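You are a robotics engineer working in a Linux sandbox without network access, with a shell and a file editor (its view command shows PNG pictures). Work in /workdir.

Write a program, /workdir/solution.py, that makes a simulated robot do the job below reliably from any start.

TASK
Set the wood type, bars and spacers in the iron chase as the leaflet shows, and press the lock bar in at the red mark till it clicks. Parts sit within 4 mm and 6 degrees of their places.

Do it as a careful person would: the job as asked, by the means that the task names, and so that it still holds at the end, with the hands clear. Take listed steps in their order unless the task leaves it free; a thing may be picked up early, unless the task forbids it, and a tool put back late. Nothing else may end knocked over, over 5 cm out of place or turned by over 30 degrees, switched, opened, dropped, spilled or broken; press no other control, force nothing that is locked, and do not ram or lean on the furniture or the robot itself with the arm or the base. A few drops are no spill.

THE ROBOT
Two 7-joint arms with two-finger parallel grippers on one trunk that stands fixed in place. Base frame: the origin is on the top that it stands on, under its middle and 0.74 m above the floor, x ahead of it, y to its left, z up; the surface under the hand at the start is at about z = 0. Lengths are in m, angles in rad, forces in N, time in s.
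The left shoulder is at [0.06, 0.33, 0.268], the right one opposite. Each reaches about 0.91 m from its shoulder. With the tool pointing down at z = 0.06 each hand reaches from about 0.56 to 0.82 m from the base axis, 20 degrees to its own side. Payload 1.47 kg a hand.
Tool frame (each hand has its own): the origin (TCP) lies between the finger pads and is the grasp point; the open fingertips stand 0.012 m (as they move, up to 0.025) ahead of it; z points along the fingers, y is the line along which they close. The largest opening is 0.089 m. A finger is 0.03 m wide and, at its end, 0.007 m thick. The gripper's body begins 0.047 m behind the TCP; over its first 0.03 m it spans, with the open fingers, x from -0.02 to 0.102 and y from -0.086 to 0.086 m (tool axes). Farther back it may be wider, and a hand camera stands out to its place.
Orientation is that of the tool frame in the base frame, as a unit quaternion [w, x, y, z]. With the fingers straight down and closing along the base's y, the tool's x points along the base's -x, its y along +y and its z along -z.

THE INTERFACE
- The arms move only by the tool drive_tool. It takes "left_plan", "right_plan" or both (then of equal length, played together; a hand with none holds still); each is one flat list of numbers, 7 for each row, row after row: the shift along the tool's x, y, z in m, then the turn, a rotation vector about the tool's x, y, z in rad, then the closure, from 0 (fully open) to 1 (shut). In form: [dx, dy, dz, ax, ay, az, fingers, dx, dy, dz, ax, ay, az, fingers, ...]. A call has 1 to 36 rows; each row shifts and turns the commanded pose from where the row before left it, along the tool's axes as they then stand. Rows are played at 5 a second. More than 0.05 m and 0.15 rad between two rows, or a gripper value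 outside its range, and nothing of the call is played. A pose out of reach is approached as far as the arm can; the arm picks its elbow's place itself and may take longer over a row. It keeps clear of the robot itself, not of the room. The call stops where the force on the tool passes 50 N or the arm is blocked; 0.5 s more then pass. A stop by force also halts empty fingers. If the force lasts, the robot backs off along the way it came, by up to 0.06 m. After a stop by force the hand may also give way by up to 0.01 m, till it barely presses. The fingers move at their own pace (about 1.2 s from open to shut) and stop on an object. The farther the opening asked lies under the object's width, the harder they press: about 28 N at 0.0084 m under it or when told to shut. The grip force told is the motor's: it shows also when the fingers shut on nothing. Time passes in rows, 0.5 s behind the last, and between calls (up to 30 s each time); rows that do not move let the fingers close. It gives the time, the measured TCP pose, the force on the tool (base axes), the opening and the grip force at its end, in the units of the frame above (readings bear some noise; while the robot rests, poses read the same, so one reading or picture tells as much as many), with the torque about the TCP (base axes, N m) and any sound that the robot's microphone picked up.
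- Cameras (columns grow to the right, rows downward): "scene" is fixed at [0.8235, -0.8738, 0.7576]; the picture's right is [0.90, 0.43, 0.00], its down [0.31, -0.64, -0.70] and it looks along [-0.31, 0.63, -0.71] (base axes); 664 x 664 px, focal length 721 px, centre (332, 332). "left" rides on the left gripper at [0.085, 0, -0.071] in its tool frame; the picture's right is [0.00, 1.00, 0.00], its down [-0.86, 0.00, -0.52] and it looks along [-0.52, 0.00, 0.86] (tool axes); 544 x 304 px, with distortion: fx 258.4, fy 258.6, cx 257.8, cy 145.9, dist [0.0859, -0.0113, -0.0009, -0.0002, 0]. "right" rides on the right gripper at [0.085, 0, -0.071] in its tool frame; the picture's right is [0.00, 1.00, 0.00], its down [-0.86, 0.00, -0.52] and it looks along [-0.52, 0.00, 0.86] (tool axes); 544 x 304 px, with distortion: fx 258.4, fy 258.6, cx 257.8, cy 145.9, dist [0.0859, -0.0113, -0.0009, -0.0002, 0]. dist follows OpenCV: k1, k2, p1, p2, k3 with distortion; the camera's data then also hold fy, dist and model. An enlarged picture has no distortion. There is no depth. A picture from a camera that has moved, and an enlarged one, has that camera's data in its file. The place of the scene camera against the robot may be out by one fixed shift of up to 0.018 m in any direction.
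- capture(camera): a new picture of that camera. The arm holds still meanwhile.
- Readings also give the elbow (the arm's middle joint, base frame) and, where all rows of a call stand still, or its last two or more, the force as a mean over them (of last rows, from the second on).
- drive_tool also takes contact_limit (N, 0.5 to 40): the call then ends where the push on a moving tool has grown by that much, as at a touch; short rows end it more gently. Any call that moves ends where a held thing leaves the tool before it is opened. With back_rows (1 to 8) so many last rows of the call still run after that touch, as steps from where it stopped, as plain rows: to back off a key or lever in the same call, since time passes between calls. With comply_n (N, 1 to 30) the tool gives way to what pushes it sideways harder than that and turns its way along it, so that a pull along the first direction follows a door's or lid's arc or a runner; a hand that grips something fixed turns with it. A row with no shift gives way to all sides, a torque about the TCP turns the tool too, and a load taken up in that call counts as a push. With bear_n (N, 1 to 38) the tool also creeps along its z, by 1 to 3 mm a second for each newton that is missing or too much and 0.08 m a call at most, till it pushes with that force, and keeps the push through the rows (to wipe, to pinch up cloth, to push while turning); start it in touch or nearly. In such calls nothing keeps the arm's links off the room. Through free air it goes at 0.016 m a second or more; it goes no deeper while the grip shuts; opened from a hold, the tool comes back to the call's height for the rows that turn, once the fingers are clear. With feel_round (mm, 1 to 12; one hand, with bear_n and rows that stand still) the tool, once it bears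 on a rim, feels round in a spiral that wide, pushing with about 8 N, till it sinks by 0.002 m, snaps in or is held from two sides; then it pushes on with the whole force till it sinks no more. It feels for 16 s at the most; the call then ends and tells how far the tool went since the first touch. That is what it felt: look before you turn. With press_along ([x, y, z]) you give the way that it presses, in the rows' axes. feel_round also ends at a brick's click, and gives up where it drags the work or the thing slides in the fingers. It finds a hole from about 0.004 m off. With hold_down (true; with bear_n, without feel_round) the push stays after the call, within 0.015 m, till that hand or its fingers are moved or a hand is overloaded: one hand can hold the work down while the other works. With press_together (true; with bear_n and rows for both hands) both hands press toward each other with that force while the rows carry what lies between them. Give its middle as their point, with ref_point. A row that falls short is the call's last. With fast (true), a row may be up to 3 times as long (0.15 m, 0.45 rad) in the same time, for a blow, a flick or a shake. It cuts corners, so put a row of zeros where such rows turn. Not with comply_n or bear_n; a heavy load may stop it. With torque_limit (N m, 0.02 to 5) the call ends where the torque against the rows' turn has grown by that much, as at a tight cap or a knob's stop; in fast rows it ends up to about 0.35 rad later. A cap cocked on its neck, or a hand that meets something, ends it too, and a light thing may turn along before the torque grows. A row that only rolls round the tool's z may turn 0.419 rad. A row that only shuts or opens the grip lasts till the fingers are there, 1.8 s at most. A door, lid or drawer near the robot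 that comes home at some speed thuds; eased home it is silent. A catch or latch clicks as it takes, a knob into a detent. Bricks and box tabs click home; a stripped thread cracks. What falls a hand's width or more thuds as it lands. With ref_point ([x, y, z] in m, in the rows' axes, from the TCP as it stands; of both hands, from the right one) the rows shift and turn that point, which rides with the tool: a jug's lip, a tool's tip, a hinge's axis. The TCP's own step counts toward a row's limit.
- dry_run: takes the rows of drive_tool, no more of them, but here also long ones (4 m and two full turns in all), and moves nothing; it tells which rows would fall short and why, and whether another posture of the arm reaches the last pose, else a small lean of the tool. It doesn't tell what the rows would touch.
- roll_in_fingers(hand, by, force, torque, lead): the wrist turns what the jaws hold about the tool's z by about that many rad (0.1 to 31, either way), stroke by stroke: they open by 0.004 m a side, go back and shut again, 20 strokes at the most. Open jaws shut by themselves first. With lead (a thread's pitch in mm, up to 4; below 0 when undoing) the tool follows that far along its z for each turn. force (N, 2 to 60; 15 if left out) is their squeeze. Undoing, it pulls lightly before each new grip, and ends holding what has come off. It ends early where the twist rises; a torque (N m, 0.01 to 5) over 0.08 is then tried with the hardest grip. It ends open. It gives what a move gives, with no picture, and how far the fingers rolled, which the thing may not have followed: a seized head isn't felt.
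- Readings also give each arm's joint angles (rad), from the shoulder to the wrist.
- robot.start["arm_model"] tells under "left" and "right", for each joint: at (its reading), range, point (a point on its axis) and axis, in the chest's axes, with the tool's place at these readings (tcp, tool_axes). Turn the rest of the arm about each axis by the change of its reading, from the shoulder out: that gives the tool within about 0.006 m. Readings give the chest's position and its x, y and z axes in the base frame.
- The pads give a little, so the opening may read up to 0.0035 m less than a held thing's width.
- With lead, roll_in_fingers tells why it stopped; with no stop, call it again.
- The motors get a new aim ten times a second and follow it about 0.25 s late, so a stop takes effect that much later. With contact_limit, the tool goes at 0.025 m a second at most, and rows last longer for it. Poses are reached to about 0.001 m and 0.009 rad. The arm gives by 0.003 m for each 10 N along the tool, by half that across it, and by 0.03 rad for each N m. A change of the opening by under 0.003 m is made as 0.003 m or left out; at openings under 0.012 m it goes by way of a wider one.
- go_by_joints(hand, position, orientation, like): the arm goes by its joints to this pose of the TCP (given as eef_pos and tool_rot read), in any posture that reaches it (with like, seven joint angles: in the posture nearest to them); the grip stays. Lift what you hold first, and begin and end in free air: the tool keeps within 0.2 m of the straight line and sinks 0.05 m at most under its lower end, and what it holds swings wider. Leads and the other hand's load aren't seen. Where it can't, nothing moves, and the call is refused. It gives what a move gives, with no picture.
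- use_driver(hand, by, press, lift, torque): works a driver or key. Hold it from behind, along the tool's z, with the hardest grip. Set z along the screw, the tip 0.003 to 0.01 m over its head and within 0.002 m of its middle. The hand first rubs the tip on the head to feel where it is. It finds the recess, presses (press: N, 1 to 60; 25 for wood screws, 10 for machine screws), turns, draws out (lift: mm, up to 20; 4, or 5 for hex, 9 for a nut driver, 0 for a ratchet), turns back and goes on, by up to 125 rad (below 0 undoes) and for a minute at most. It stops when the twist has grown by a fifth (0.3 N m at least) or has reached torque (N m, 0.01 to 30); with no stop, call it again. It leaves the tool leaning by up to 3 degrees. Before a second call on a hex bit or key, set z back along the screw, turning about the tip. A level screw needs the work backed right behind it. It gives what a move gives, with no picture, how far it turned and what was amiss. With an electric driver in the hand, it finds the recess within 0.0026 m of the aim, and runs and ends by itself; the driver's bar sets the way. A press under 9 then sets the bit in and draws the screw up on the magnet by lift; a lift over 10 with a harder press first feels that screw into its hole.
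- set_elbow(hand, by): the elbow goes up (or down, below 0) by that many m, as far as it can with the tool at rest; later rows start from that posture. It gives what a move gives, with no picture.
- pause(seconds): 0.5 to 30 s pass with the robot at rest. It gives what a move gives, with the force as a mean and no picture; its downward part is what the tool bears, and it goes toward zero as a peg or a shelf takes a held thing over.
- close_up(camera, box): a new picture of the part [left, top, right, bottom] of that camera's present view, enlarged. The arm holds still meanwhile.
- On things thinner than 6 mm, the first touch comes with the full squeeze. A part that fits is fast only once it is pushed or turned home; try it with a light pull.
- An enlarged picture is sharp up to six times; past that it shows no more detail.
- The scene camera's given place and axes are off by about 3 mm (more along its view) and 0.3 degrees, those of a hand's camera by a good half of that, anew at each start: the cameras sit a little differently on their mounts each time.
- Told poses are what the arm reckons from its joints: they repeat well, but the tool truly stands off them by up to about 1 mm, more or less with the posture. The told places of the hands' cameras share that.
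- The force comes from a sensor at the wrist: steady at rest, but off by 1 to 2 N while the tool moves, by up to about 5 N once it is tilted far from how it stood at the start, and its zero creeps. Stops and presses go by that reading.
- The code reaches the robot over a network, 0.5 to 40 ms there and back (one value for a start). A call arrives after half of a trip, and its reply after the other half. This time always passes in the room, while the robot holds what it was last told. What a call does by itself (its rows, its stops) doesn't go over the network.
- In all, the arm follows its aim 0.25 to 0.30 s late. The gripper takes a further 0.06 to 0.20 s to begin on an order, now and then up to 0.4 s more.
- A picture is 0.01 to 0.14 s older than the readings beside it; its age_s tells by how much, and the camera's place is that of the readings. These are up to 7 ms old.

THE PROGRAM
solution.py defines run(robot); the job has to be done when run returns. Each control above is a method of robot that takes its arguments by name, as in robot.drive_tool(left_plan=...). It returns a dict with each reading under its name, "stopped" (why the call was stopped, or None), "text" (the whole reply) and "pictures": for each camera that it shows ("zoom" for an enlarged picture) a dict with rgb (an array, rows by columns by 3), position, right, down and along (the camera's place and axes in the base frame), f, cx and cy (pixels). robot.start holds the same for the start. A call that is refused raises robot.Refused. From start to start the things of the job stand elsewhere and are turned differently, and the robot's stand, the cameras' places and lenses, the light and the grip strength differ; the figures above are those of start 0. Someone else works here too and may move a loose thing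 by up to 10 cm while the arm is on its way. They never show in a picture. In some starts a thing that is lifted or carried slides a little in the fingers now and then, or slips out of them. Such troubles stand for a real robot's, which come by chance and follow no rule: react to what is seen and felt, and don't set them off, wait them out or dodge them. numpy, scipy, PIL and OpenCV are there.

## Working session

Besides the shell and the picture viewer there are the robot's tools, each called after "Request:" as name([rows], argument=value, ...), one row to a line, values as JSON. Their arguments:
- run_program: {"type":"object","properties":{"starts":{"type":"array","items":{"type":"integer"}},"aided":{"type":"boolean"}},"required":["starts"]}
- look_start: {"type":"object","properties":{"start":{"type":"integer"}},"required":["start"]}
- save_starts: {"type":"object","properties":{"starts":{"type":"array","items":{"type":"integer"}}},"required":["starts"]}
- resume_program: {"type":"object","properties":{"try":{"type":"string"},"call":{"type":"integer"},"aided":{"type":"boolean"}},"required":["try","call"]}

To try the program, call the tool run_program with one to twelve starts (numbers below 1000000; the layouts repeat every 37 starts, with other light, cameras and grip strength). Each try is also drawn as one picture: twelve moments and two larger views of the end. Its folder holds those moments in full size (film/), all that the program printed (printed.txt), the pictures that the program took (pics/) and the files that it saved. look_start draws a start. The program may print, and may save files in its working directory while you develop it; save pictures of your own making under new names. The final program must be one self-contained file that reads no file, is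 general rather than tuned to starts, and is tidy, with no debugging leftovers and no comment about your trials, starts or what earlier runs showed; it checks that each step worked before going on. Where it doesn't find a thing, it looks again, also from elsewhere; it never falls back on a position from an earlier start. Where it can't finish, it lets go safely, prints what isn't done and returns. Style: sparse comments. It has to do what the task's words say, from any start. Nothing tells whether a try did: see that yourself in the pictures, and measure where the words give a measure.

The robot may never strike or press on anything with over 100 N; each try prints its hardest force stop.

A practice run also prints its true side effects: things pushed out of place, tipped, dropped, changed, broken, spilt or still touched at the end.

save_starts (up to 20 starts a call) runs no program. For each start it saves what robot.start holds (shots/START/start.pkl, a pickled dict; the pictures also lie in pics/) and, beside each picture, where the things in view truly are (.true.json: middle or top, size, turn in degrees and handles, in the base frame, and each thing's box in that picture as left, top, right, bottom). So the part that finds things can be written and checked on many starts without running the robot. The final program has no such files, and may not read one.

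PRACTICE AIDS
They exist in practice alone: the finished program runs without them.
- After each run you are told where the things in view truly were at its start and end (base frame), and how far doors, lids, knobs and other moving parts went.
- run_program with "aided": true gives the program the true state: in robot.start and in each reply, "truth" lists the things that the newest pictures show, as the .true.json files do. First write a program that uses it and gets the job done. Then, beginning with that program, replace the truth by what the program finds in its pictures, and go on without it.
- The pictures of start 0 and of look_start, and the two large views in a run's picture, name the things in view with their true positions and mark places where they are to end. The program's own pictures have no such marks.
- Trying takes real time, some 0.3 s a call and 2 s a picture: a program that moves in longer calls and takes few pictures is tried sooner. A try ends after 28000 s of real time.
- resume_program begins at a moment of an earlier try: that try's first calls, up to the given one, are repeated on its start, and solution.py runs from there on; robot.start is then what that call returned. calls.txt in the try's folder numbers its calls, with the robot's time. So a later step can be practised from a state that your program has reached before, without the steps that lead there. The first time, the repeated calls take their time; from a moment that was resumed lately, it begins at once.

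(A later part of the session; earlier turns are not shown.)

```bash
cd /workdir; ls; wc -l src/*.py; cat src/10_geometry.py src/20_arm.py
```

```text
__pycache__
dev
pics
runs
shots
solution.py
src
start0
stats.py
  139 src/10_geometry.py
  177 src/20_arm.py
   88 src/30_picture.py
  128 src/40_fit.py
   91 src/45_things.py
  246 src/50_find.py
  127 src/55_hunt.py
  247 src/60_bench.py
  104 src/70_grips.py
  585 src/80_job.py
 1932 total
"""Sets the OPEN STUDIO forme in the chase and presses the lock bar in."""
import re
from collections import Counter
from contextlib import suppress
from functools import cached_property, lru_cache
from itertools import product

import cv2
import numpy as np
from scipy import ndimage
from scipy.spatial.transform import Rotation

MM = 0.001
DEG = np.pi / 180
X_AXIS, Y_AXIS, UP = np.eye(3)
CORNERS = np.array(list(product((-1, 1), repeat=3)))


class Trouble(Exception):
    """A step did not work."""


class Hopeless(Exception):
    """The job cannot be finished."""


# ---------------------------------------------------------------- geometry

def turn(vector):
    return cv2.Rodrigues(np.asarray(vector, float))[0]


def turn_of(matrix):
    return Rotation.from_matrix(matrix[:3, :3]).as_rotvec()


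def pose(position=(0, 0, 0), rotation=(0, 0, 0)):
    T = np.eye(4)
    T[:3, :3] = rotation if np.ndim(rotation) == 2 else turn(rotation)
    T[:3, 3] = position
    return T


def inverse(T):
    return pose(-T[:3, :3].T @ T[:3, 3], T[:3, :3].T)


def apply(T, points):
    return np.asarray(points, float) @ T[:3, :3].T + T[:3, 3]


def shifted(T, by):
    return pose(T[:3, 3] + by, T[:3, :3])


def unit(v):
    return v / np.maximum(np.linalg.norm(v, axis=-1, keepdims=True), 1e-12)


def wrap(angle):
    return (angle + np.pi) % (2 * np.pi) - np.pi


def heading_of(T):
    return np.arctan2(T[1, 0], T[0, 0])


def tilt_of(T):
    return np.arccos(np.clip(T[2, 2], -1, 1))


def apart(A, B):
    return np.linalg.norm(A[:3, 3] - B[:3, 3]), np.linalg.norm(turn_of(inverse(A) @ B))


def pointing_down(heading, lean=0.0):
    """Tool axes with x along the heading and the fingers leaning that way."""
    return turn([0, 0, heading]) @ np.diag([1.0, -1.0, -1.0]) @ turn([0, lean, 0])


def box(low, high):
    """A box is (pose of its middle, half sizes); the corners are given in mm."""
    low, high = np.array(low) * MM, np.array(high) * MM
    return pose((low + high) / 2), np.abs(high - low) / 2


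def moved(T, boxes):
    return [(T @ B, half) for B, half in boxes]


def clearance(first, second):
    """Least gap between two sets of boxes along their separating axes; below 0 they overlap."""
    if not first or not second:
        return np.inf
    B, b = np.array([T for T, _ in second]), np.array([h for _, h in second])
    theirs = B[:, :3, :3].transpose(0, 2, 1)
    least = np.inf
    for A, a in first:
        ours = np.broadcast_to(A[:3, :3].T, theirs.shape)
        mixed = np.cross(ours[:, :, None], theirs[:, None]).reshape(-1, 9, 3)
        mixed = np.where(np.linalg.norm(mixed, axis=2, keepdims=True) > 0.05, unit(mixed), ours[:, :1])
        axes = np.concatenate([ours, theirs, mixed], 1)
        gap = (np.abs(np.einsum("nij,nj->ni", axes, B[:, :3, 3] - A[:3, 3])) - np.abs(axes @ A[:3, :3]) @ a
               - np.einsum("nij,nj->ni", np.abs(axes @ B[:, :3, :3]), b))
        least = min(least, gap.max(1).min())
    return least


def distance_to(point, solid):
    T, half = solid
    return np.linalg.norm(np.maximum(np.abs((point - T[:3, 3]) @ T[:3, :3]) - half, 0))


def near(point, boxes, distance):
    return [solid for solid in boxes if distance_to(point, solid) < distance]


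def ground_under(point, boxes):
    """The highest top of the level boxes over or under a point."""
    return max(T[2, 3] + half[2] for T, half in boxes
               if T[2, 2] > 0.99 and np.all((np.abs((point - T[:3, 3]) @ T[:3, :3]) < half)[:2]))


def entry(start, way, solid, grow=0.0):
    """After how many times their way the rays enter the box; infinite if they miss it."""
    T, half = solid
    start, way = (start - T[:3, 3]) @ T[:3, :3], way @ T[:3, :3] + 1e-12
    a, b = (-half - grow - start) / way, (half + grow - start) / way
    enter, leave = np.minimum(a, b).max(-1), np.maximum(a, b).min(-1)
    return np.where((enter < leave) & (leave > 0), enter, np.inf)


def hidden(points, eye, boxes):
    """Which of the points the boxes hide from the eye."""
    result = np.zeros(len(points), bool)
    for solid in boxes:
        result |= entry(points, eye - points, solid, -0.2 * MM) < 1
    return result


# ---------------------------------------------------------------- the arm

OPEN = 0.089
FINGER_HALF_WIDTH = 15.5 * MM
FINGER_THIN, FINGER_THICK, FINGER_STEP = 7 * MM, 14 * MM, 8.4 * MM
CAMERA_MOUNT = pose([0.085, 0, -0.071], turn([0, -0.5432, 0]) @ turn(np.pi / 2 * UP))


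def tip_ahead(opening):
    """How far the fingertips stand ahead of the TCP; they swing on 55 mm links."""
    return np.sqrt(0.055 ** 2 - (opening / 2 - 0.0089) ** 2) - 0.03


def finger_boxes(opening):
    y, z, x = opening / 2 / MM, tip_ahead(opening) / MM, FINGER_HALF_WIDTH / MM
    steps = ((FINGER_THIN / MM, 0, 10), (FINGER_THICK / MM, FINGER_STEP / MM, 50), (24, 42, 62), (42, 58, 100))
    return [box([-x, side * y, z - back], [x, side * (y + thick), z - front])
            for side in (-1, 1) for thick, front, back in steps]


def hand_boxes(opening):
    return finger_boxes(opening) + [box([-40, -60, -260], [45, 60, -55]), box([0, -20, -110], [104, 20, -47])]


class Arm:
    """Moves one hand and keeps track of the pose that it was last told."""

    def __init__(self, robot, side):
        self.robot, self.side, self.reply = robot, side, robot.start
        model = robot.start["arm_model"][side]
        chest = pose(robot.start["chest position"], np.array(robot.start["chest axes"]).T)
        self.zero, self.limits = np.array(model["at"]), np.array(model["range"])
        self.points, self.axes = apply(chest, model["point"]), np.array(model["axis"]) @ chest[:3, :3].T
        self.tool = chest @ pose(model["tcp"], np.array(model["tool_axes"]).T)
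        self.shoulder = self.points[0]
        self.aim, self.asked, self.clicks = self.measured, self.opening, 0

    def read(self, name):
        return np.array(self.reply[f"{self.side}_{name}"], float)

    @property
    def measured(self):
        return pose(self.read("eef_pos"), Rotation.from_quat(np.roll(self.read("tool_rot"), -1)).as_matrix())

    @property
    def opening(self):
        return float(self.read("grip_width"))

    def azimuth(self, point):
        return np.arctan2(point[1] - self.shoulder[1], point[0] - self.shoulder[0])

    def forward(self, q):
        T, points, axes = np.eye(4), [], []
        for point, axis, angle in zip(self.points, self.axes, q - self.zero):
            points.append(apply(T, point))
            axes.append(T[:3, :3] @ axis)
            R = turn(axis * angle)
            T = T @ pose(point - R @ point, R)
        return T @ self.tool, np.array(points), np.array(axes)

    def posture(self, T):
        """Joint angles for a tool pose with the elbow up, or None if they are not comfortable."""
        back = T[:3, 3] - 0.247 * T[:3, 2] - self.shoulder
        wrist = back - 0.076 * unit(back - (back @ T[:3, 2]) * T[:3, 2])
        cramped = np.linalg.norm((T[:3, 3] - self.shoulder)[:2]) < 0.175 or min(T[0, 3], back[0] + self.shoulder[0]) < 0.15
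        if cramped or not 0.12 < np.linalg.norm(wrist) < 0.655:
            return None
        azimuth = np.arctan2(back[1], back[0])
        q = np.array([azimuth, 0.4, 0, 1.7, 0, 1.0, wrap(azimuth - self.twist_and_lean(T)[0])])
        free = [0, 1, 3, 4, 5, 6]
        for _ in range(30):
            now, points, axes = self.forward(q)
            error = np.r_[T[:3, 3] - now[:3, 3], 0.3 * cv2.Rodrigues(T[:3, :3] @ now[:3, :3].T)[0].ravel()]
            if np.linalg.norm(error) < 0.0005:
                margin = np.array([0.2, 0.2, 0.2, 0.06, 0.2, 0.2, 0.2])
                inside = np.all((q > self.limits[:, 0] + margin) & (q < self.limits[:, 1] - margin))
                return q if inside and q[3] > 0.5 and abs(q[4]) < 1.7 else None
            J = np.hstack([np.cross(axes, now[:3, 3] - points), 0.3 * axes])[free].T
            step = J.T @ np.linalg.solve(J @ J.T + 1e-5 * np.eye(6), error)
            q[free] += step * min(1, 0.5 / np.abs(step).max())
        return None

    @staticmethod
    def twist_and_lean(T):
        """Splits an orientation into a heading and the lean (a rotation vector) that follows it."""
        axis = np.cross(-UP, T[:3, 2])
        lean = unit(axis) * np.arccos(np.clip(-T[2, 2], -1, 1))
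        return heading_of(turn(-lean) @ T[:3, :3]), lean

    def winding(self, T, q):
        """How far the wrist is wound at a pose, given joint angles near it."""
        near = 0.0 if q is None else q[6]
        return near + wrap(self.azimuth(T[:3, 3]) - self.twist_and_lean(T)[0] - near)

    def way(self, start, goal, step, wind=False):
        """Poses along a straight line; with wind the wrist turns the way that its range allows."""
        (h0, lean0), (h1, lean1) = self.twist_and_lean(start), self.twist_and_lean(goal)
        spin = wrap(h1 - h0)
        if wind:
            swing = self.azimuth(goal[:3, 3]) - self.azimuth(start[:3, 3])
            spin = swing - self.winding(goal, self.posture(goal)) + self.winding(start, self.read("joint angles"))
        way = goal[:3, 3] - start[:3, 3]
        count = int(np.ceil(max(np.linalg.norm(way) / step, (abs(spin) + np.linalg.norm(lean1 - lean0)) / 0.13, 1)))
        return [pose(start[:3, 3] + t * way, turn(lean0 + t * (lean1 - lean0)) @ pointing_down(h0 + t * spin))
                for t in np.arange(1, count + 1) / count]

    def play(self, poses, **options):
        """Drives through the poses; tells whether a call was stopped."""
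        closure = float(np.clip(1 - self.asked / OPEN, 0, 1))
        while poses:
            poses = self.way(self.aim, poses[0], 0.045) + poses[1:]
            chunk, poses, plan = poses[:36], poses[36:], []
            for before, after in zip([self.aim] + chunk, chunk):
                row = inverse(before) @ after
                plan += [*row[:3, 3], *turn_of(row), closure]
            self.reply = self.robot.drive_tool(**{f"{self.side}_plan": [float(x) for x in plan]}, **options)
            stopped = bool(self.reply["stopped"])
            self.clicks += bool(re.search(r"heard:.*(snap|click)", self.reply["text"]))
            self.settle(chunk[-1], stopped)
            if stopped:
                return True
        return False

    def settle(self, told, stopped):
        # The arm scatters round its aim, so single readings correct the aim only in part.
        now = self.measured
        distance, angle = apart(told, now)
        shift = 1.0 if stopped or distance > 1.5 * MM else 0.3
        twist = 1.0 if angle > 0.011 else 0.3
        self.aim = pose(told[:3, 3] + shift * (now[:3, 3] - told[:3, 3]),
                        told[:3, :3] @ turn(twist * turn_of(inverse(told) @ now)))

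    def line(self, *goals, step=0.04, **options):
        poses = [self.aim]
        for goal in goals:
            poses += self.way(poses[-1], goal, step)
        return self.play(poses[1:], **options)

    def rise(self, height):
        self.line(shifted(self.aim, height * UP), step=0.01)

    def creep(self, goal, step=3 * MM, limit=4.0):
        """A straight move that ends at a touch; tells whether there was one."""
        start = self.aim[:3, 3]
        way = unit(goal[:3, 3] - start)
        touched = self.line(goal, step=step, contact_limit=limit)
        # A touch bends the arm aside, but its aim stays on the line.
        self.aim = pose(start + way * (way @ (self.measured[:3, 3] - start)), self.aim[:3, :3]) if touched else goal
        return touched

    def arrive(self, goal):
        """Makes up for what a move in free air fell short."""
        for _ in range(3):
            distance, angle = apart(self.measured, goal)
            if distance < 1.5 * MM and angle < 0.7 * DEG:
                return
            self.line(goal, goal, step=0.01)
        if distance > 4 * MM or angle > 2 * DEG:
            raise Trouble("the arm does not reach its aim")

    def fingers(self, opening):
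        self.asked = float(np.clip(opening, 0, OPEN))
        self.play([self.aim])

    def straighten(self):
        """Brings the elbow back up when it has drifted; the hand must be well clear of everything."""
        goal, q = self.aim, self.posture(self.aim)
        if q is None or np.abs(q - self.read("joint angles")).max() < 0.8:
            return
        try:
            self.reply = self.robot.go_by_joints(
                hand=self.side, position=goal[:3, 3].tolist(), like=q.tolist(),
                orientation=np.roll(Rotation.from_matrix(goal[:3, :3]).as_quat(), 1).tolist())
        except self.robot.Refused:
            return
        self.settle(goal, bool(self.reply["stopped"]))
```

```bash
cd /workdir; cat src/80_job.py
```

```text
# ---------------------------------------------------------------- the forme

FORME = (["bar"], ["spacer", *"NEPO", "spacer"], ["bar"], [*"OIDUTS"], ["bar"], ["lock"])
GAP = 0.4 * MM


class Slot:
    """A part's place in the chase's frame."""

    def __init__(self, kind, x, y, row, last):
        self.kind, self.row, self.last, self.T = kind, row, last, pose([x, y, kind.half[2]])

    @property
    def solids(self):
        return moved(self.T, self.kind.solids)

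    def touches(self, other):
        return other is not self and clearance(self.solids, other.solids) < MM


def lay_out():
    slots, back = [], HALF_DEPTH - MM
    for row, names in enumerate(FORME):
        kinds = [KINDS[name] for name in names]
        left = -(sum(kind.size[0] + GAP for kind in kinds) - GAP) / 2
        for i, kind in enumerate(kinds):
            slots.append(Slot(kind, left + kind.half[0], back - kind.half[1], row, i == len(kinds) - 1))
            left += kind.size[0] + GAP
        back -= kinds[0].size[1] + GAP
    return slots


SLOTS = lay_out()
LOCK = SLOTS[-1]


def letting_go(slot, grip_pose, width):
    """How high over the floor and how far short of its place a part has to be let go, for the fingers' sake."""
    solids = [FLOOR, *WALLS] + solids_of(SLOTS[:SLOTS.index(slot)])
    hand = moved(slot.T @ grip_pose, finger_boxes(width) + finger_boxes(width + 4 * MM))
    room = slot.T[1, 3] - slot.kind.half[1] + HALF_DEPTH - FINGER_THIN - 3 * MM
    shorts = [short for short in np.arange(11, 20, 2) * MM if short < room] or [0]
    for drop, short in product(np.arange(0.5, 5.6, 0.5) * MM, shorts):
        if clearance(moved(pose([MM, -short, drop]), hand), solids) > 0.9 * MM:
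            return drop, short
    return None


@lru_cache(None)
def grip_depth(slot):
    """The deepest grip with which the part can be put on the floor, else a shallow one."""
    for depth in np.array([12, 10, 9, 8, 7]) * MM:
        grip = setting_grip(slot.kind, depth, 1)
        plan = letting_go(slot, grip.T, grip.width)
        if plan and plan[0] < 1.1 * MM and depth < slot.kind.half[2] + 2 * MM:
            return depth
    return 6 * MM


# ---------------------------------------------------------------- the job

BOARD_PLACES = [(x, 0.015, 0) for x in (0.32, 0.17, -0.17, -0.32)]
OUTER_PLACES = [(-0.45, 0.03, 0), (0.43, 0, 0), (0.3, -0.17, 0), (0.1, -0.2, 0), (-0.1, -0.2, 0), (-0.27, -0.13, 0),
                (-0.3, 0.17, 0)]
CHASE_PLACES = [(0, 0, 0), (0, 0, 0.03)]
BACK, LEFT, FRONT, RIGHT = np.arange(4) * np.pi / 2
OVER_BARS, OVER_TYPE = 18.5 * MM, 24.5 * MM
DROP, TRIES = 4 * MM, 25


class Job:
    def __init__(self, robot):
        self.robot, self.bench = robot, Bench(robot)
        self.arm, self.width, self.widened, self.locked = self.bench.arm, 0.0, None, False
        self.tries, self.pushes, self.failures = Counter(), Counter(), 0

    def park_other_hand(self):
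        other = Arm(self.robot, "left")
        high = shifted(other.aim, (0.42 - other.aim[2, 3]) * UP)
        other.line(high, high, pose(np.r_[other.shoulder[:2] + (0.27, 0.03), 0.42], high[:3, :3]))

    def error(self, slot, T):
        """How far a pose is off the slot: along x, y and z of the chase, and turned."""
        local = inverse(self.bench.chase @ slot.T) @ T
        ways = 1 + slot.kind.two_way
        return np.r_[local[:3, 3], wrap(ways * heading_of(local)) / ways]

    def hemming(self, slot):
        """The slots next to this one that come later in the forme, but are filled already."""
        return [other for other in SLOTS[SLOTS.index(slot):] if other in self.bench.set and slot.touches(other)]

    # ------------------------------------------------------------ taking

    def seek(self, slot):
        """The part for the slot or one that has to go first, seen just now, with the pictures that show it."""
        bench = self.bench

        def candidates():
            return [part for part in bench.loose if part.kind is slot.kind or bench.in_chase(part)]

        def merit(part):
            urgency = bench.in_chase(part) + bench.on_forme(part) + 0.5 * (part.kind is slot.kind)
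            return (urgency + min(part.score, 0.65) + 0.05 * bool(self.direct(part, slot)) - 0.2 * part.toppled
                    - 0.05 * np.linalg.norm(part.place - bench.chase[:3, 3]))

        inner = [*apply(bench.room, BOARD_PLACES), *apply(bench.chase, CHASE_PLACES)]
        places = [place for group in (inner, apply(bench.room, OUTER_PLACES))
                  for place in sorted(group, key=lambda place: np.linalg.norm((place - self.arm.aim[:3, 3])[:2]))]
        search = [(place, spin) for spin in (0, np.pi / 2) for place in places]
        for _ in range(len(search) + 6):
            if not candidates():
                if not search:
                    break
                if len(search) == len(places):
                    bench.misses.clear()
                bench.look_round(*search.pop(0))
                continue
            old = max(candidates(), key=merit)
            pictures = bench.look_closely(old)
            for part in candidates():
                if np.linalg.norm(part.place - old.place) < 0.02:
                    return part, pictures
        raise Hopeless(f"no {slot.kind.name} was found")

    def touch_top(self, part):
        """Sets the shut fingers on a part; tells how much higher than thought its top is, or None without room."""
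        bench, arm = self.bench, self.arm
        above, length = part.place + 0.1 * UP, part.T[:3, part.kind.half.argmax()]
        top = above + (tip_ahead(0) - min(entry(above, -UP, solid) for solid in part.solids)) * UP
        for spin in np.array([0, 180, 90, -90]) * DEG:
            tool = pose(top, pointing_down(bench.nearer(np.arctan2(length[1], length[0])) + spin))
            if arm.posture(tool) is not None and clearance(moved(tool, hand_boxes(0)), bench.solids(but=part)) > MM:
                arm.fingers(0)
                bench.travel(shifted(tool, 0.016 * UP))
                if not arm.creep(shifted(tool, -7 * MM * UP), 0.8 * MM, 3.0):
                    raise Trouble(f"the {part.kind.name} is no longer where it was")
                return arm.measured[2, 3] - top[2]
        return None

    def feel_spacer(self, part):
        """Tells by its height whether a spacer stands right; in pictures it looks much the same on its side."""
        if not part.flat or abs(part.T[2, 1]) > 0.5 or (excess := self.touch_top(part)) is None:
            return False
        self.arm.rise(0.02)
        half, middle = part.kind.half, np.abs(part.T[2, :3]) @ part.kind.half
        base = pose(part.place - middle * UP, np.arctan2(-part.T[0, 1], part.T[1, 1]) * UP)
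        on_side = 2 * middle + excess > half[0] + half[2]
        part.T = shifted(base @ ON_SIDE, half[0] * UP) if on_side else shifted(base, half[2] * UP)
        return not on_side

    def direct(self, part, slot):
        """A grip with which the part can go straight into the slot: (turn of the part, grip, opening) or None."""
        bench, options = self.bench, []
        if part.toppled or part.kind is not slot.kind:
            return None
        for flip, side in product((np.eye(4), HALF_TURN)[:1 + part.kind.two_way], (1, -1)):
            grip = setting_grip(part.kind, grip_depth(slot), side)
            if self.arm.posture(bench.chase @ slot.T @ grip.T) is None:
                continue
            tool = part.T @ flip @ grip.T
            if opening := best_opening(bench, part, tool, grip.width):
                spin = abs(wrap(heading_of(tool) - heading_of(self.arm.aim)))
                options.append((opening / MM - spin + side, flip, grip, opening))
        return max(options, key=lambda option: option[0])[1:] if options else None

    def pick(self, part, grip, opening, pictures):
        bench, arm, kind = self.bench, self.arm, part.kind
        arm.asked = opening
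        bench.travel(backed(part.T @ grip.approach, HOVER))
        picture = bench.shoot(corners_of(part.solids, 12 * MM))
        others = near(part.place, bench.solids(but=part), 0.11)
        pictures, kept = ([picture], FLAT) if part.flat else ([picture] + pictures, FREE)
        T = fit(kind.shape, part.T, pictures, (2.5, 2, 1.5, 1, 1), others, kept)
        bench.misses.append(part.place)
        if judge(kind, T, [picture], others) < 0.4 or apart(T, part.T)[0] > 6 * MM:
            raise Trouble(f"the {kind.name} is no longer where it was")
        part.T, tool = T, T @ grip.approach
        arm.line(backed(tool, 0.75 * HOVER))
        if arm.creep(tool):
            arm.line(backed(tool, HOVER), step=0.01)
            raise Trouble(f"the fingers met something at the {kind.name}")
        before = arm.measured
        arm.fingers(grip.width - 12 * MM)
        widest = grip.width if np.allclose(grip.approach, grip.T) else np.linalg.norm(kind.size[:2])
        if not grip.width - 5 * MM < arm.opening < widest + 2.5 * MM:
            arm.fingers(opening)
            arm.line(backed(tool, HOVER), step=0.01)
            raise Trouble(f"the fingers missed the {kind.name}")
        bench.misses.pop()
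        bench.loose.remove(part)
        bench.held, self.width = Part(kind, inverse(grip.T)), grip.width
        bench.held.T[[0, 2], 3] = (inverse(before) @ T)[[0, 2], 3]
        arm.line(shifted(tool, 8 * MM * UP), shifted(backed(tool, 0.01), 0.02 * UP), step=0.008)
        self.check_hold()

    @property
    def holding(self):
        return self.bench.held and self.arm.opening > self.width - 7 * MM

    def check_hold(self):
        if not self.holding:
            raise Trouble(f"the {self.bench.held.kind.name} slipped from the fingers")

    def see_held(self):
        """Measures how far the part has slid down in the fingers, and whether it still sits square."""
        bench, held = self.bench, self.bench.held
        self.check_hold()
        picture = bench.shoot()
        kept = np.kron(np.eye(2), picture.tool[:3, :3].T)[[0, 3, 4]]
        tries = []
        for slide in np.array([0, 2.5, 5, 7.5]) * MM:
            T = fit(held.kind.shape, picture.tool @ shifted(held.T, slide * UP), [picture], (1.5, 1, 0.8, 0.6, 0.6), held=kept)
            tries.append((judge(held.kind, T, [picture]) - slide / 0.08, inverse(picture.tool) @ T))
        held.score, T = max(tries, key=lambda x: x[0])
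        if T[2, 3] - held.place[2] > 1.5 * MM:
            held.T = shifted(held.T, (T[2, 3] - held.place[2] - 0.5 * MM) * UP)
        return picture

    def release(self):
        """Opens a little and draws the hand back; returns the part as it was let go."""
        bench, arm = self.bench, self.arm
        part = Part(bench.held.kind, arm.measured @ bench.held.T)
        arm.fingers(max(self.width, arm.opening) + 4 * MM)
        bench.held = None
        # A finger that is under the part has to be drawn out level.
        arm.line(arm.aim @ pose([0, -0.013 * arm.aim[2, 1], -0.025]), step=0.008)
        return part

    # ------------------------------------------------------------ taking anew

    def stage_for(self, kind, grip, width, up):
        """A pose on the free table for a part held so, with this axis of it upward."""
        bench = self.bench
        solids = bench.solids()
        things = [solid for solid in solids if solid[1][0] < 0.5]
        axis = np.cross(up, UP)
        lying = turn((unit(axis) if axis.any() else X_AXIS) * np.arccos(up[2]))
        spins = (0, 180) if kind.long else (0, 180, 90, -90, 45, -45, 135, -135)
        options = []
        for (x, y), spin in product(STAGES, spins):
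            T = bench.room @ pose([x, y, np.abs(up) @ kind.half - 14 * MM], turn(spin * DEG * UP) @ lying)
            tool = T @ grip
            if (clearance(moved(T, kind.solids), things) > 0.035
                    and clearance(moved(shifted(tool, DROP * UP), hand_boxes(width + 4 * MM)), solids) > MM
                    and (q := self.arm.posture(tool)) is not None):
                options.append((abs(q[4]) + 3 * max(0, 0.6 - q[5]) + 0.3 * abs(q[6]) + abs(q[3] - 2), T))
        return min(options, key=lambda option: option[0])[1] if options else None

    def move_aside(self, part, pictures):
        """Carries a part to the free table, turning it nearer to upright if it is not and that can be done."""
        options = []
        for cost, grip in rough_grips(part):
            fingers = corners_of(moved(grip.T, finger_boxes(grip.width)))
            ups = [up for up in np.r_[np.eye(3), -np.eye(3)] if abs(up @ grip.T[:3, 1]) < 0.1]
            for up in ups + TIPPED if part.kind.long and part.toppled else ups:
                # With the fingers in the way, the part has to be let go above the table.
                height, steepness = np.abs(up) @ part.kind.half, -up @ grip.T[:3, 2]
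                drop = max(1.5 * MM - (fingers @ up).min() - height, 0)
                if steepness > 0.45 and drop < DROP and height < 0.03 and up[2] > part.T[2, 2] - 0.5:
                    options.append((cost - 20 * up[2] - 2 * np.log(steepness) + 0.4 * (drop + height) / MM, grip, up))
        for _, grip, up in sorted(options, key=lambda option: option[0]):
            opening = best_opening(self.bench, part, part.T @ grip.approach, grip.width)
            stage = self.stage_for(part.kind, grip.T, grip.width, up) if opening else None
            if stage is not None:
                self.pick(part, grip, opening, pictures)
                self.put_down(stage)
                return True
        return False

    def put_down(self, stage):
        bench, arm = self.bench, self.arm
        tool = stage @ inverse(bench.held.T)
        bench.travel(shifted(tool, 0.02 * UP))
        self.check_hold()
        arm.creep(shifted(tool, -6 * MM * UP), 2 * MM, 3.0)
        self.check_hold()
        bench.loose.append(Part(self.release().kind, stage))

    def put_back(self):
        """Lays what the hand holds on the free table."""
        held = self.bench.held
        upward = (self.arm.aim @ held.T)[2, :3]
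        up = np.sign(upward) * (np.abs(upward) == np.abs(upward).max())
        stage = self.stage_for(held.kind, inverse(held.T), self.width, up)
        if stage is None:
            raise Trouble(f"there is no room to put the {held.kind.name} down")
        self.put_down(stage)

    def dislodge(self, part):
        """Moves a part that the fingers cannot get round into the open, by a push or with their tips on its top."""
        bench, arm = self.bench, self.arm
        ways = ways_out(bench, part)
        pushes = [(way, tool) for way in ways if (tool := pushing_pose(bench, part, way)) is not None]
        options = pushes[:2] + [(way, None) for way in ways[:1]]
        way, tool = options[self.tries["dislodging"] % len(options)] if options else (None, None)
        self.tries["dislodging"] += 1
        if tool is not None:
            arm.fingers(0)
            bench.travel(shifted(tool, 0.035 * UP))
            if not arm.creep(tool):
                arm.creep(shifted(tool, way), 2 * MM, 5.0)
        elif way is not None and self.touch_top(part) is not None:
            arm.line(shifted(arm.aim, way), step=2 * MM, bear_n=3)
        else:
            raise Trouble(f"the {part.kind.name} cannot be taken")
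        arm.rise(0.03)
        part.T = shifted(part.T, way)

    # ------------------------------------------------------------ setting

    def gap(self, slot):
        """The middle of the gap that the set parts leave at a slot, as x and y from the slot."""
        def beside(side):
            return [self.error(other, part.T)[0] for other, part in self.bench.set.items()
                    if other.row == slot.row and other.touches(slot) and side * (other.T[0, 3] - slot.T[0, 3]) > 0]

        return sum((beside(side) or [0.6 * MM * side])[0] for side in (-1, 1)) / 2, -0.7 * MM

    def lower(self, slot):
        """Brings the held part down into the chase, against the part or wall on its left, and lets it go."""
        bench, arm, kind = self.bench, self.arm, slot.kind

        def tool(x, y, z, pitch=0.0):
            return bench.chase @ shifted(slot.T, [x, y, z]) @ pose(rotation=-pitch * Y_AXIS) @ inverse(bench.held.T)

        def offset():
            return self.error(slot, arm.measured @ bench.held.T)[:3]

        def slide(x, y, z, pitch=0.0, play=0.3 * MM):
            goal, force = tool(x, y, z, pitch), arm.read("contact_force")
            way = unit(goal[:3, 3] - arm.aim[:3, 3])
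            touched = arm.creep(goal, 0.8 * MM, 3.0) or (force - arm.read("contact_force")) @ way > 1.3
            self.check_hold()
            return (offset() - play * way @ bench.chase[:3, :3])[:2] if touched else (x, y)

        def sink(x, y, z, pitch=0.0):
            for limit in (4.0, 6.0):
                touched = arm.creep(tool(x, y, z, pitch), 2 * MM, limit)
                self.check_hold()
                if not touched or offset()[2] < max(z + 3 * MM, 8 * MM):
                    return offset()[2] + 0.8 * MM if touched else z
            raise Trouble(f"the {kind.name} met something in the chase")

        bench.travel(tool(3 * MM, -13 * MM * (slot is not LOCK), 0.03))
        picture = self.see_held()
        if not bench.shows_chase([picture], bench.chase, moved(picture.tool, bench.held.solids)):
            raise Trouble("the chase is no longer where it was")
        plan = letting_go(slot, inverse(bench.held.T), self.width)
        if bench.held.score < 0.4 or plan is None:
            raise Trouble(f"the {kind.name} has slid in the fingers")
        drop, short = plan
        x, y, over_rim = 3 * MM, -short if short else -2.5 * MM, RIM + 1.5 * MM
        if hemmed := self.hemming(slot):
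            (x, y), self.widened = self.gap(slot), None
            drop = OVER_TYPE - kind.half[2] - bench.held.place[2] + tip_ahead(self.width)
        arm.line(tool(x, y, 0.026))
        if kind.long:
            x, pitch = 2 * MM, 2.5 * DEG
            if not short:
                _, y = slide(x, 0.6 * MM, sink(x, y, over_rim))
            x, _ = slide(-2.2 * MM, y, sink(x, y, RIM + 0.5 * MM, pitch), pitch, 0.8 * MM)
            x = max(x, -1.2 * MM)
            sink(x, y, max(RIM - 2.5 * MM, drop))
            sink(x, y, drop)
        elif hemmed:
            sink(x, y, drop)
        elif slot.last:
            x, _ = slide(-1.5 * MM, y, sink(x, y, over_rim), play=0.6 * MM)
            sink(x, y, drop)
        else:
            slide(-0.6 * MM, y, sink(x, y, drop))
        part = self.release()
        part.T = pose(np.r_[part.place[:2], bench.chase[2, 3] + kind.half[2]], heading_of(part.T) * UP)
        bench.set[slot] = part

    def push(self, slot, toward, beyond=MM):
        """Pushes a set part till it stops or is that far beyond its slot; tells whether the fingers had room."""
        bench, arm, part = self.bench, self.arm, self.bench.set[slot]
        frame = bench.chase @ pose(rotation=toward * UP)
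        place = apply(inverse(frame), part.place)
        way = apply(inverse(frame) @ bench.chase, slot.T[:3, 3])[1] + beyond - place[1]
        others = moved(inverse(frame), bench.solids(but=part))
        heading = np.round(heading_of(inverse(frame) @ arm.aim) / np.pi) * np.pi
        high, over = part.kind.size[2] - FINGER_STEP + MM, OVER_BARS if part.kind.letter else RIM + 1.2 * MM
        # (turn of the tool, opening, height of the tips): with the fingers' flat, with their edges, with one finger
        styles = [(90, 0.06, 4 * MM) if part.kind.long else (0, 0, high), (90, 0, 5.5 * MM), (0, 0.033, high),
                  (0, 0.042, high), (0, 0, over), (0, 0.062, over)]
        for (spin, opening, tips), aside, flip in product(styles, np.array([0, 3, -3, 6, -6, 9, -9]) * MM, (0, np.pi)):
            behind = part.kind.half[int(toward in (BACK, FRONT))] + (FINGER_HALF_WIDTH if spin else opening / 2 + FINGER_THIN)
            touch = pose([place[0] + aside, place[1] - behind, tips + tip_ahead(opening)],
                         pointing_down(heading + spin * DEG + flip))
            start, end = shifted(touch, -1.8 * MM * Y_AXIS), shifted(touch, way * Y_AXIS)
            nearly = shifted(touch, max(way - beyond - 2.5 * MM, -1.8 * MM) * Y_AXIS)
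            fingers = moved(start, hand_boxes(opening)) + moved(nearly, hand_boxes(opening))
            if clearance(fingers, others) > 0.9 * MM and arm.posture(frame @ start) is not None:
                break
        else:
            return False
        arm.fingers(opening)
        bench.travel(frame @ shifted(start, (0.031 - tips) * UP))
        if not arm.creep(frame @ start):
            arm.creep(frame @ end, 1.5 * MM)
            reached = apply(inverse(frame), arm.measured[:3, 3])[1] - touch[1, 3]
            part.T = pose(apply(frame, place + max(reached, 0) * Y_AXIS), bench.chase[:3, :3])
            arm.line(shifted(arm.aim, -2 * MM * frame[:3, 1]))
        arm.rise(0.03)
        return True

    def widen(self, slot):
        """Pushes the parts that hem an empty slot in away from it."""
        for other in self.hemming(slot):
            toward = RIGHT if other.row == slot.row else FRONT
            if other.kind.long:
                # The fingers cannot get at a bar from the gap, so they push it with a letter of the row.
                row = [mate for mate in self.bench.set if mate.row == slot.row and mate.kind.letter]
                other = min(row, key=lambda mate: abs(mate.T[0, 3] - slot.T[0, 3] / 2), default=other)
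            self.push(other, toward, 3.5 * MM)
        self.widened = slot
        self.inspect()

    def inspect(self):
        """Measures the set parts anew; those that are not seated near their places count as loose again."""
        bench = self.bench
        pictures = bench.view_chase()
        if not bench.follow_chase(pictures):
            pictures = bench.find_chase_again()
        for slot, part in list(bench.set.items()):
            if not (self.seen_in(slot, pictures) and self.pushable(slot, part)):
                bench.loose.append(bench.set.pop(slot))

    def seen_in(self, slot, pictures):
        """Fits a set part to the pictures; tells whether they show it."""
        bench = self.bench
        kind, part = slot.kind, bench.set[slot]
        if any(bench.on_forme(other) and clearance(other.solids, part.solids) < 0.012 for other in bench.loose):
            return True
        others = near(part.place, bench.fixed + solids_of(x for x in bench.set.values() if x is not part), 0.11)
        for reaches in ((2, 1.5, 1, 0.8, 0.8), (5, 4, 3, 2, 1.5, 1, 0.8, 0.8)):
            T = fit(kind.top, part.T, pictures, reaches, others, LEVEL if slot is LOCK else FLAT)
            part.score = judge(kind, T, pictures, others, kind.top)
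            if part.score > 0.65:
                break
            # Later parts hide the edges of the low ones, whose colour then has to do.
            if self.hemming(slot) and not kind.letter and colouring(kind, part.T, pictures, others) > 0.6:
                return True
        part.T = T
        # A narrow gap in a row looks much like an I, but has no wood at its ends.
        return part.score > 0.45 and (not kind.letter or part.score + colouring(kind, T, pictures, others, kind.margins) > 1)

    def pushable(self, slot, part):
        """Whether the part stands on the floor of the chase where pushing brings it into the slot."""
        x, y, z, angle = self.error(slot, part.T)
        return (part.kind is slot.kind and tilt_of(part.T) < 3 * DEG and abs(z) < (7 if slot is LOCK else 2) * MM
                and -4 * MM < x < 9 * MM and -0.03 < y < 5 * MM and abs(angle) < 12 * DEG)

    def wanted_push(self, slot):
        x, y, _, angle = self.error(slot, self.bench.set[slot].T)
        if slot is LOCK or self.pushes[slot] >= 4:
            return None
        if x > (2.5 * MM if slot.last else 0.9 * MM) and not slot.kind.long and y > -1.2 * MM:
            return LEFT
        return BACK if y < -1.2 * MM or abs(angle) > 4 * DEG else None

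    def fill(self, slot):
        """Takes the next step toward getting a part into the slot."""
        bench = self.bench
        part, pictures = self.seek(slot)
        sure = part.kind.name != "spacer" or self.feel_spacer(part)
        if sure and self.pushable(slot, part):
            bench.loose.remove(part)
            bench.set[slot] = part
        elif not (way := sure and self.direct(part, slot)):
            nearest = sorted(bench.loose, key=lambda other: clearance(other.solids, part.solids))
            if not any(self.move_aside(other, pictures) for other in nearest[:4]
                       if clearance(other.solids, part.solids) < 0.04):
                self.dislodge(part)
        elif self.hemming(slot) and self.widened is not slot:
            self.widen(slot)
        else:
            flip, grip, opening = way
            part.T = part.T @ flip
            self.pick(part, grip, opening, pictures)
            # A bar is a little higher than it is wide, so the opening tells if it lay on its side.
            if part.kind.name == "bar" and self.arm.opening > part.kind.size[1:].mean() and self.tries[slot] < 12:
                self.put_back()
                bench.loose[-1].T = bench.loose[-1].T @ pose(rotation=np.pi / 2 * X_AXIS)
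                return self.move_aside(bench.loose[-1], [])
            self.lower(slot)
            self.pushes.clear()
            if self.hemming(slot):
                self.inspect()

    def press(self):
        """Presses on the lock bar's red rib, harder and harder till it clicks."""
        bench, arm = self.bench, self.arm
        bench.loose.clear()
        self.inspect()
        if len(bench.set) < len(SLOTS):
            return
        clicks = arm.clicks
        if self.touch_top(bench.set[LOCK]) is not None:
            for force in (10, 18, 25, 32, 38):
                if arm.clicks == clicks:
                    arm.play([arm.aim] * 10, bear_n=force)
            if arm.clicks == clicks:
                arm.creep(shifted(arm.aim, -0.025 * UP), 0.7 * MM, 40.0)
            arm.rise(0.04)
        self.locked = arm.clicks > clicks
        if not self.locked:
            raise Trouble("the lock bar did not click")

    # ------------------------------------------------------------ the whole

    def step(self):
        for slot in SLOTS:
            if slot not in self.bench.set:
                return self.attempt(slot, self.fill, slot)
            if (toward := self.wanted_push(slot)) is not None:
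                self.pushes[slot] += 1
                if self.push(slot, toward):
                    return self.inspect()
        self.attempt("pressing", self.press)

    def attempt(self, name, action, *arguments):
        self.tries[name] += 1
        if self.tries[name] > TRIES:
            raise Hopeless("a step failed again and again")
        action(*arguments)

    def recover(self):
        """Gets the hand free and empty after a step that went wrong, and looks at what came of it."""
        bench, arm = self.bench, self.arm
        where = apply(arm.measured, [0, 0, 0.02])
        if where[2] < 0.08:
            arm.rise(0.03)
        if self.holding:
            self.put_back()
        bench.held = None
        bench.look_round(np.r_[where[:2], bench.chase[2, 3]], self.failures % 2 * np.pi / 2)
        if bench.near_chase(where, 0.06):
            self.inspect()

    def work(self):
        action = self.step
        while not self.locked:
            try:
                action()
                action = self.step
            except (Trouble, self.robot.Refused, ValueError, cv2.error):
                self.failures += 1
                if self.failures > 2.5 * TRIES:
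                    raise Hopeless("too many steps failed")
                action = self.recover

    def leave(self):
        """Empties the hand and takes it up, clear of the work."""
        arm = self.arm
        with suppress(Trouble, self.robot.Refused):
            if self.holding:
                self.put_back()
        arm.line(shifted(arm.aim, max(0.2 - arm.aim[2, 3], 0) * UP))

    def left_undone(self):
        errors = {slot: self.error(slot, part.T) for slot, part in self.bench.set.items()}
        undone = [f"the {slot.kind.name} (part {i}) is not in its place" for i, slot in enumerate(SLOTS, 1)
                  if slot not in errors or np.hypot(*errors[slot][:2]) > 4 * MM or abs(errors[slot][3]) > 6 * DEG]
        return undone + ["the lock bar has not clicked"] * (not self.locked)


def run(robot):
    job = Job(robot)
    try:
        job.park_other_hand()
        job.bench.find_chase()
        for place in apply(job.bench.room, BOARD_PLACES):
            job.bench.look_round(place)
        job.bench.surveyed = True
        job.work()
        job.inspect()
    except Exception as reason:
        print(f"Stopped: {reason}.")
    job.leave()
    undone = job.left_undone()
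    print("Not done: " + "; ".join(undone) + "." if undone else "The forme is set and the lock bar has clicked.")
```

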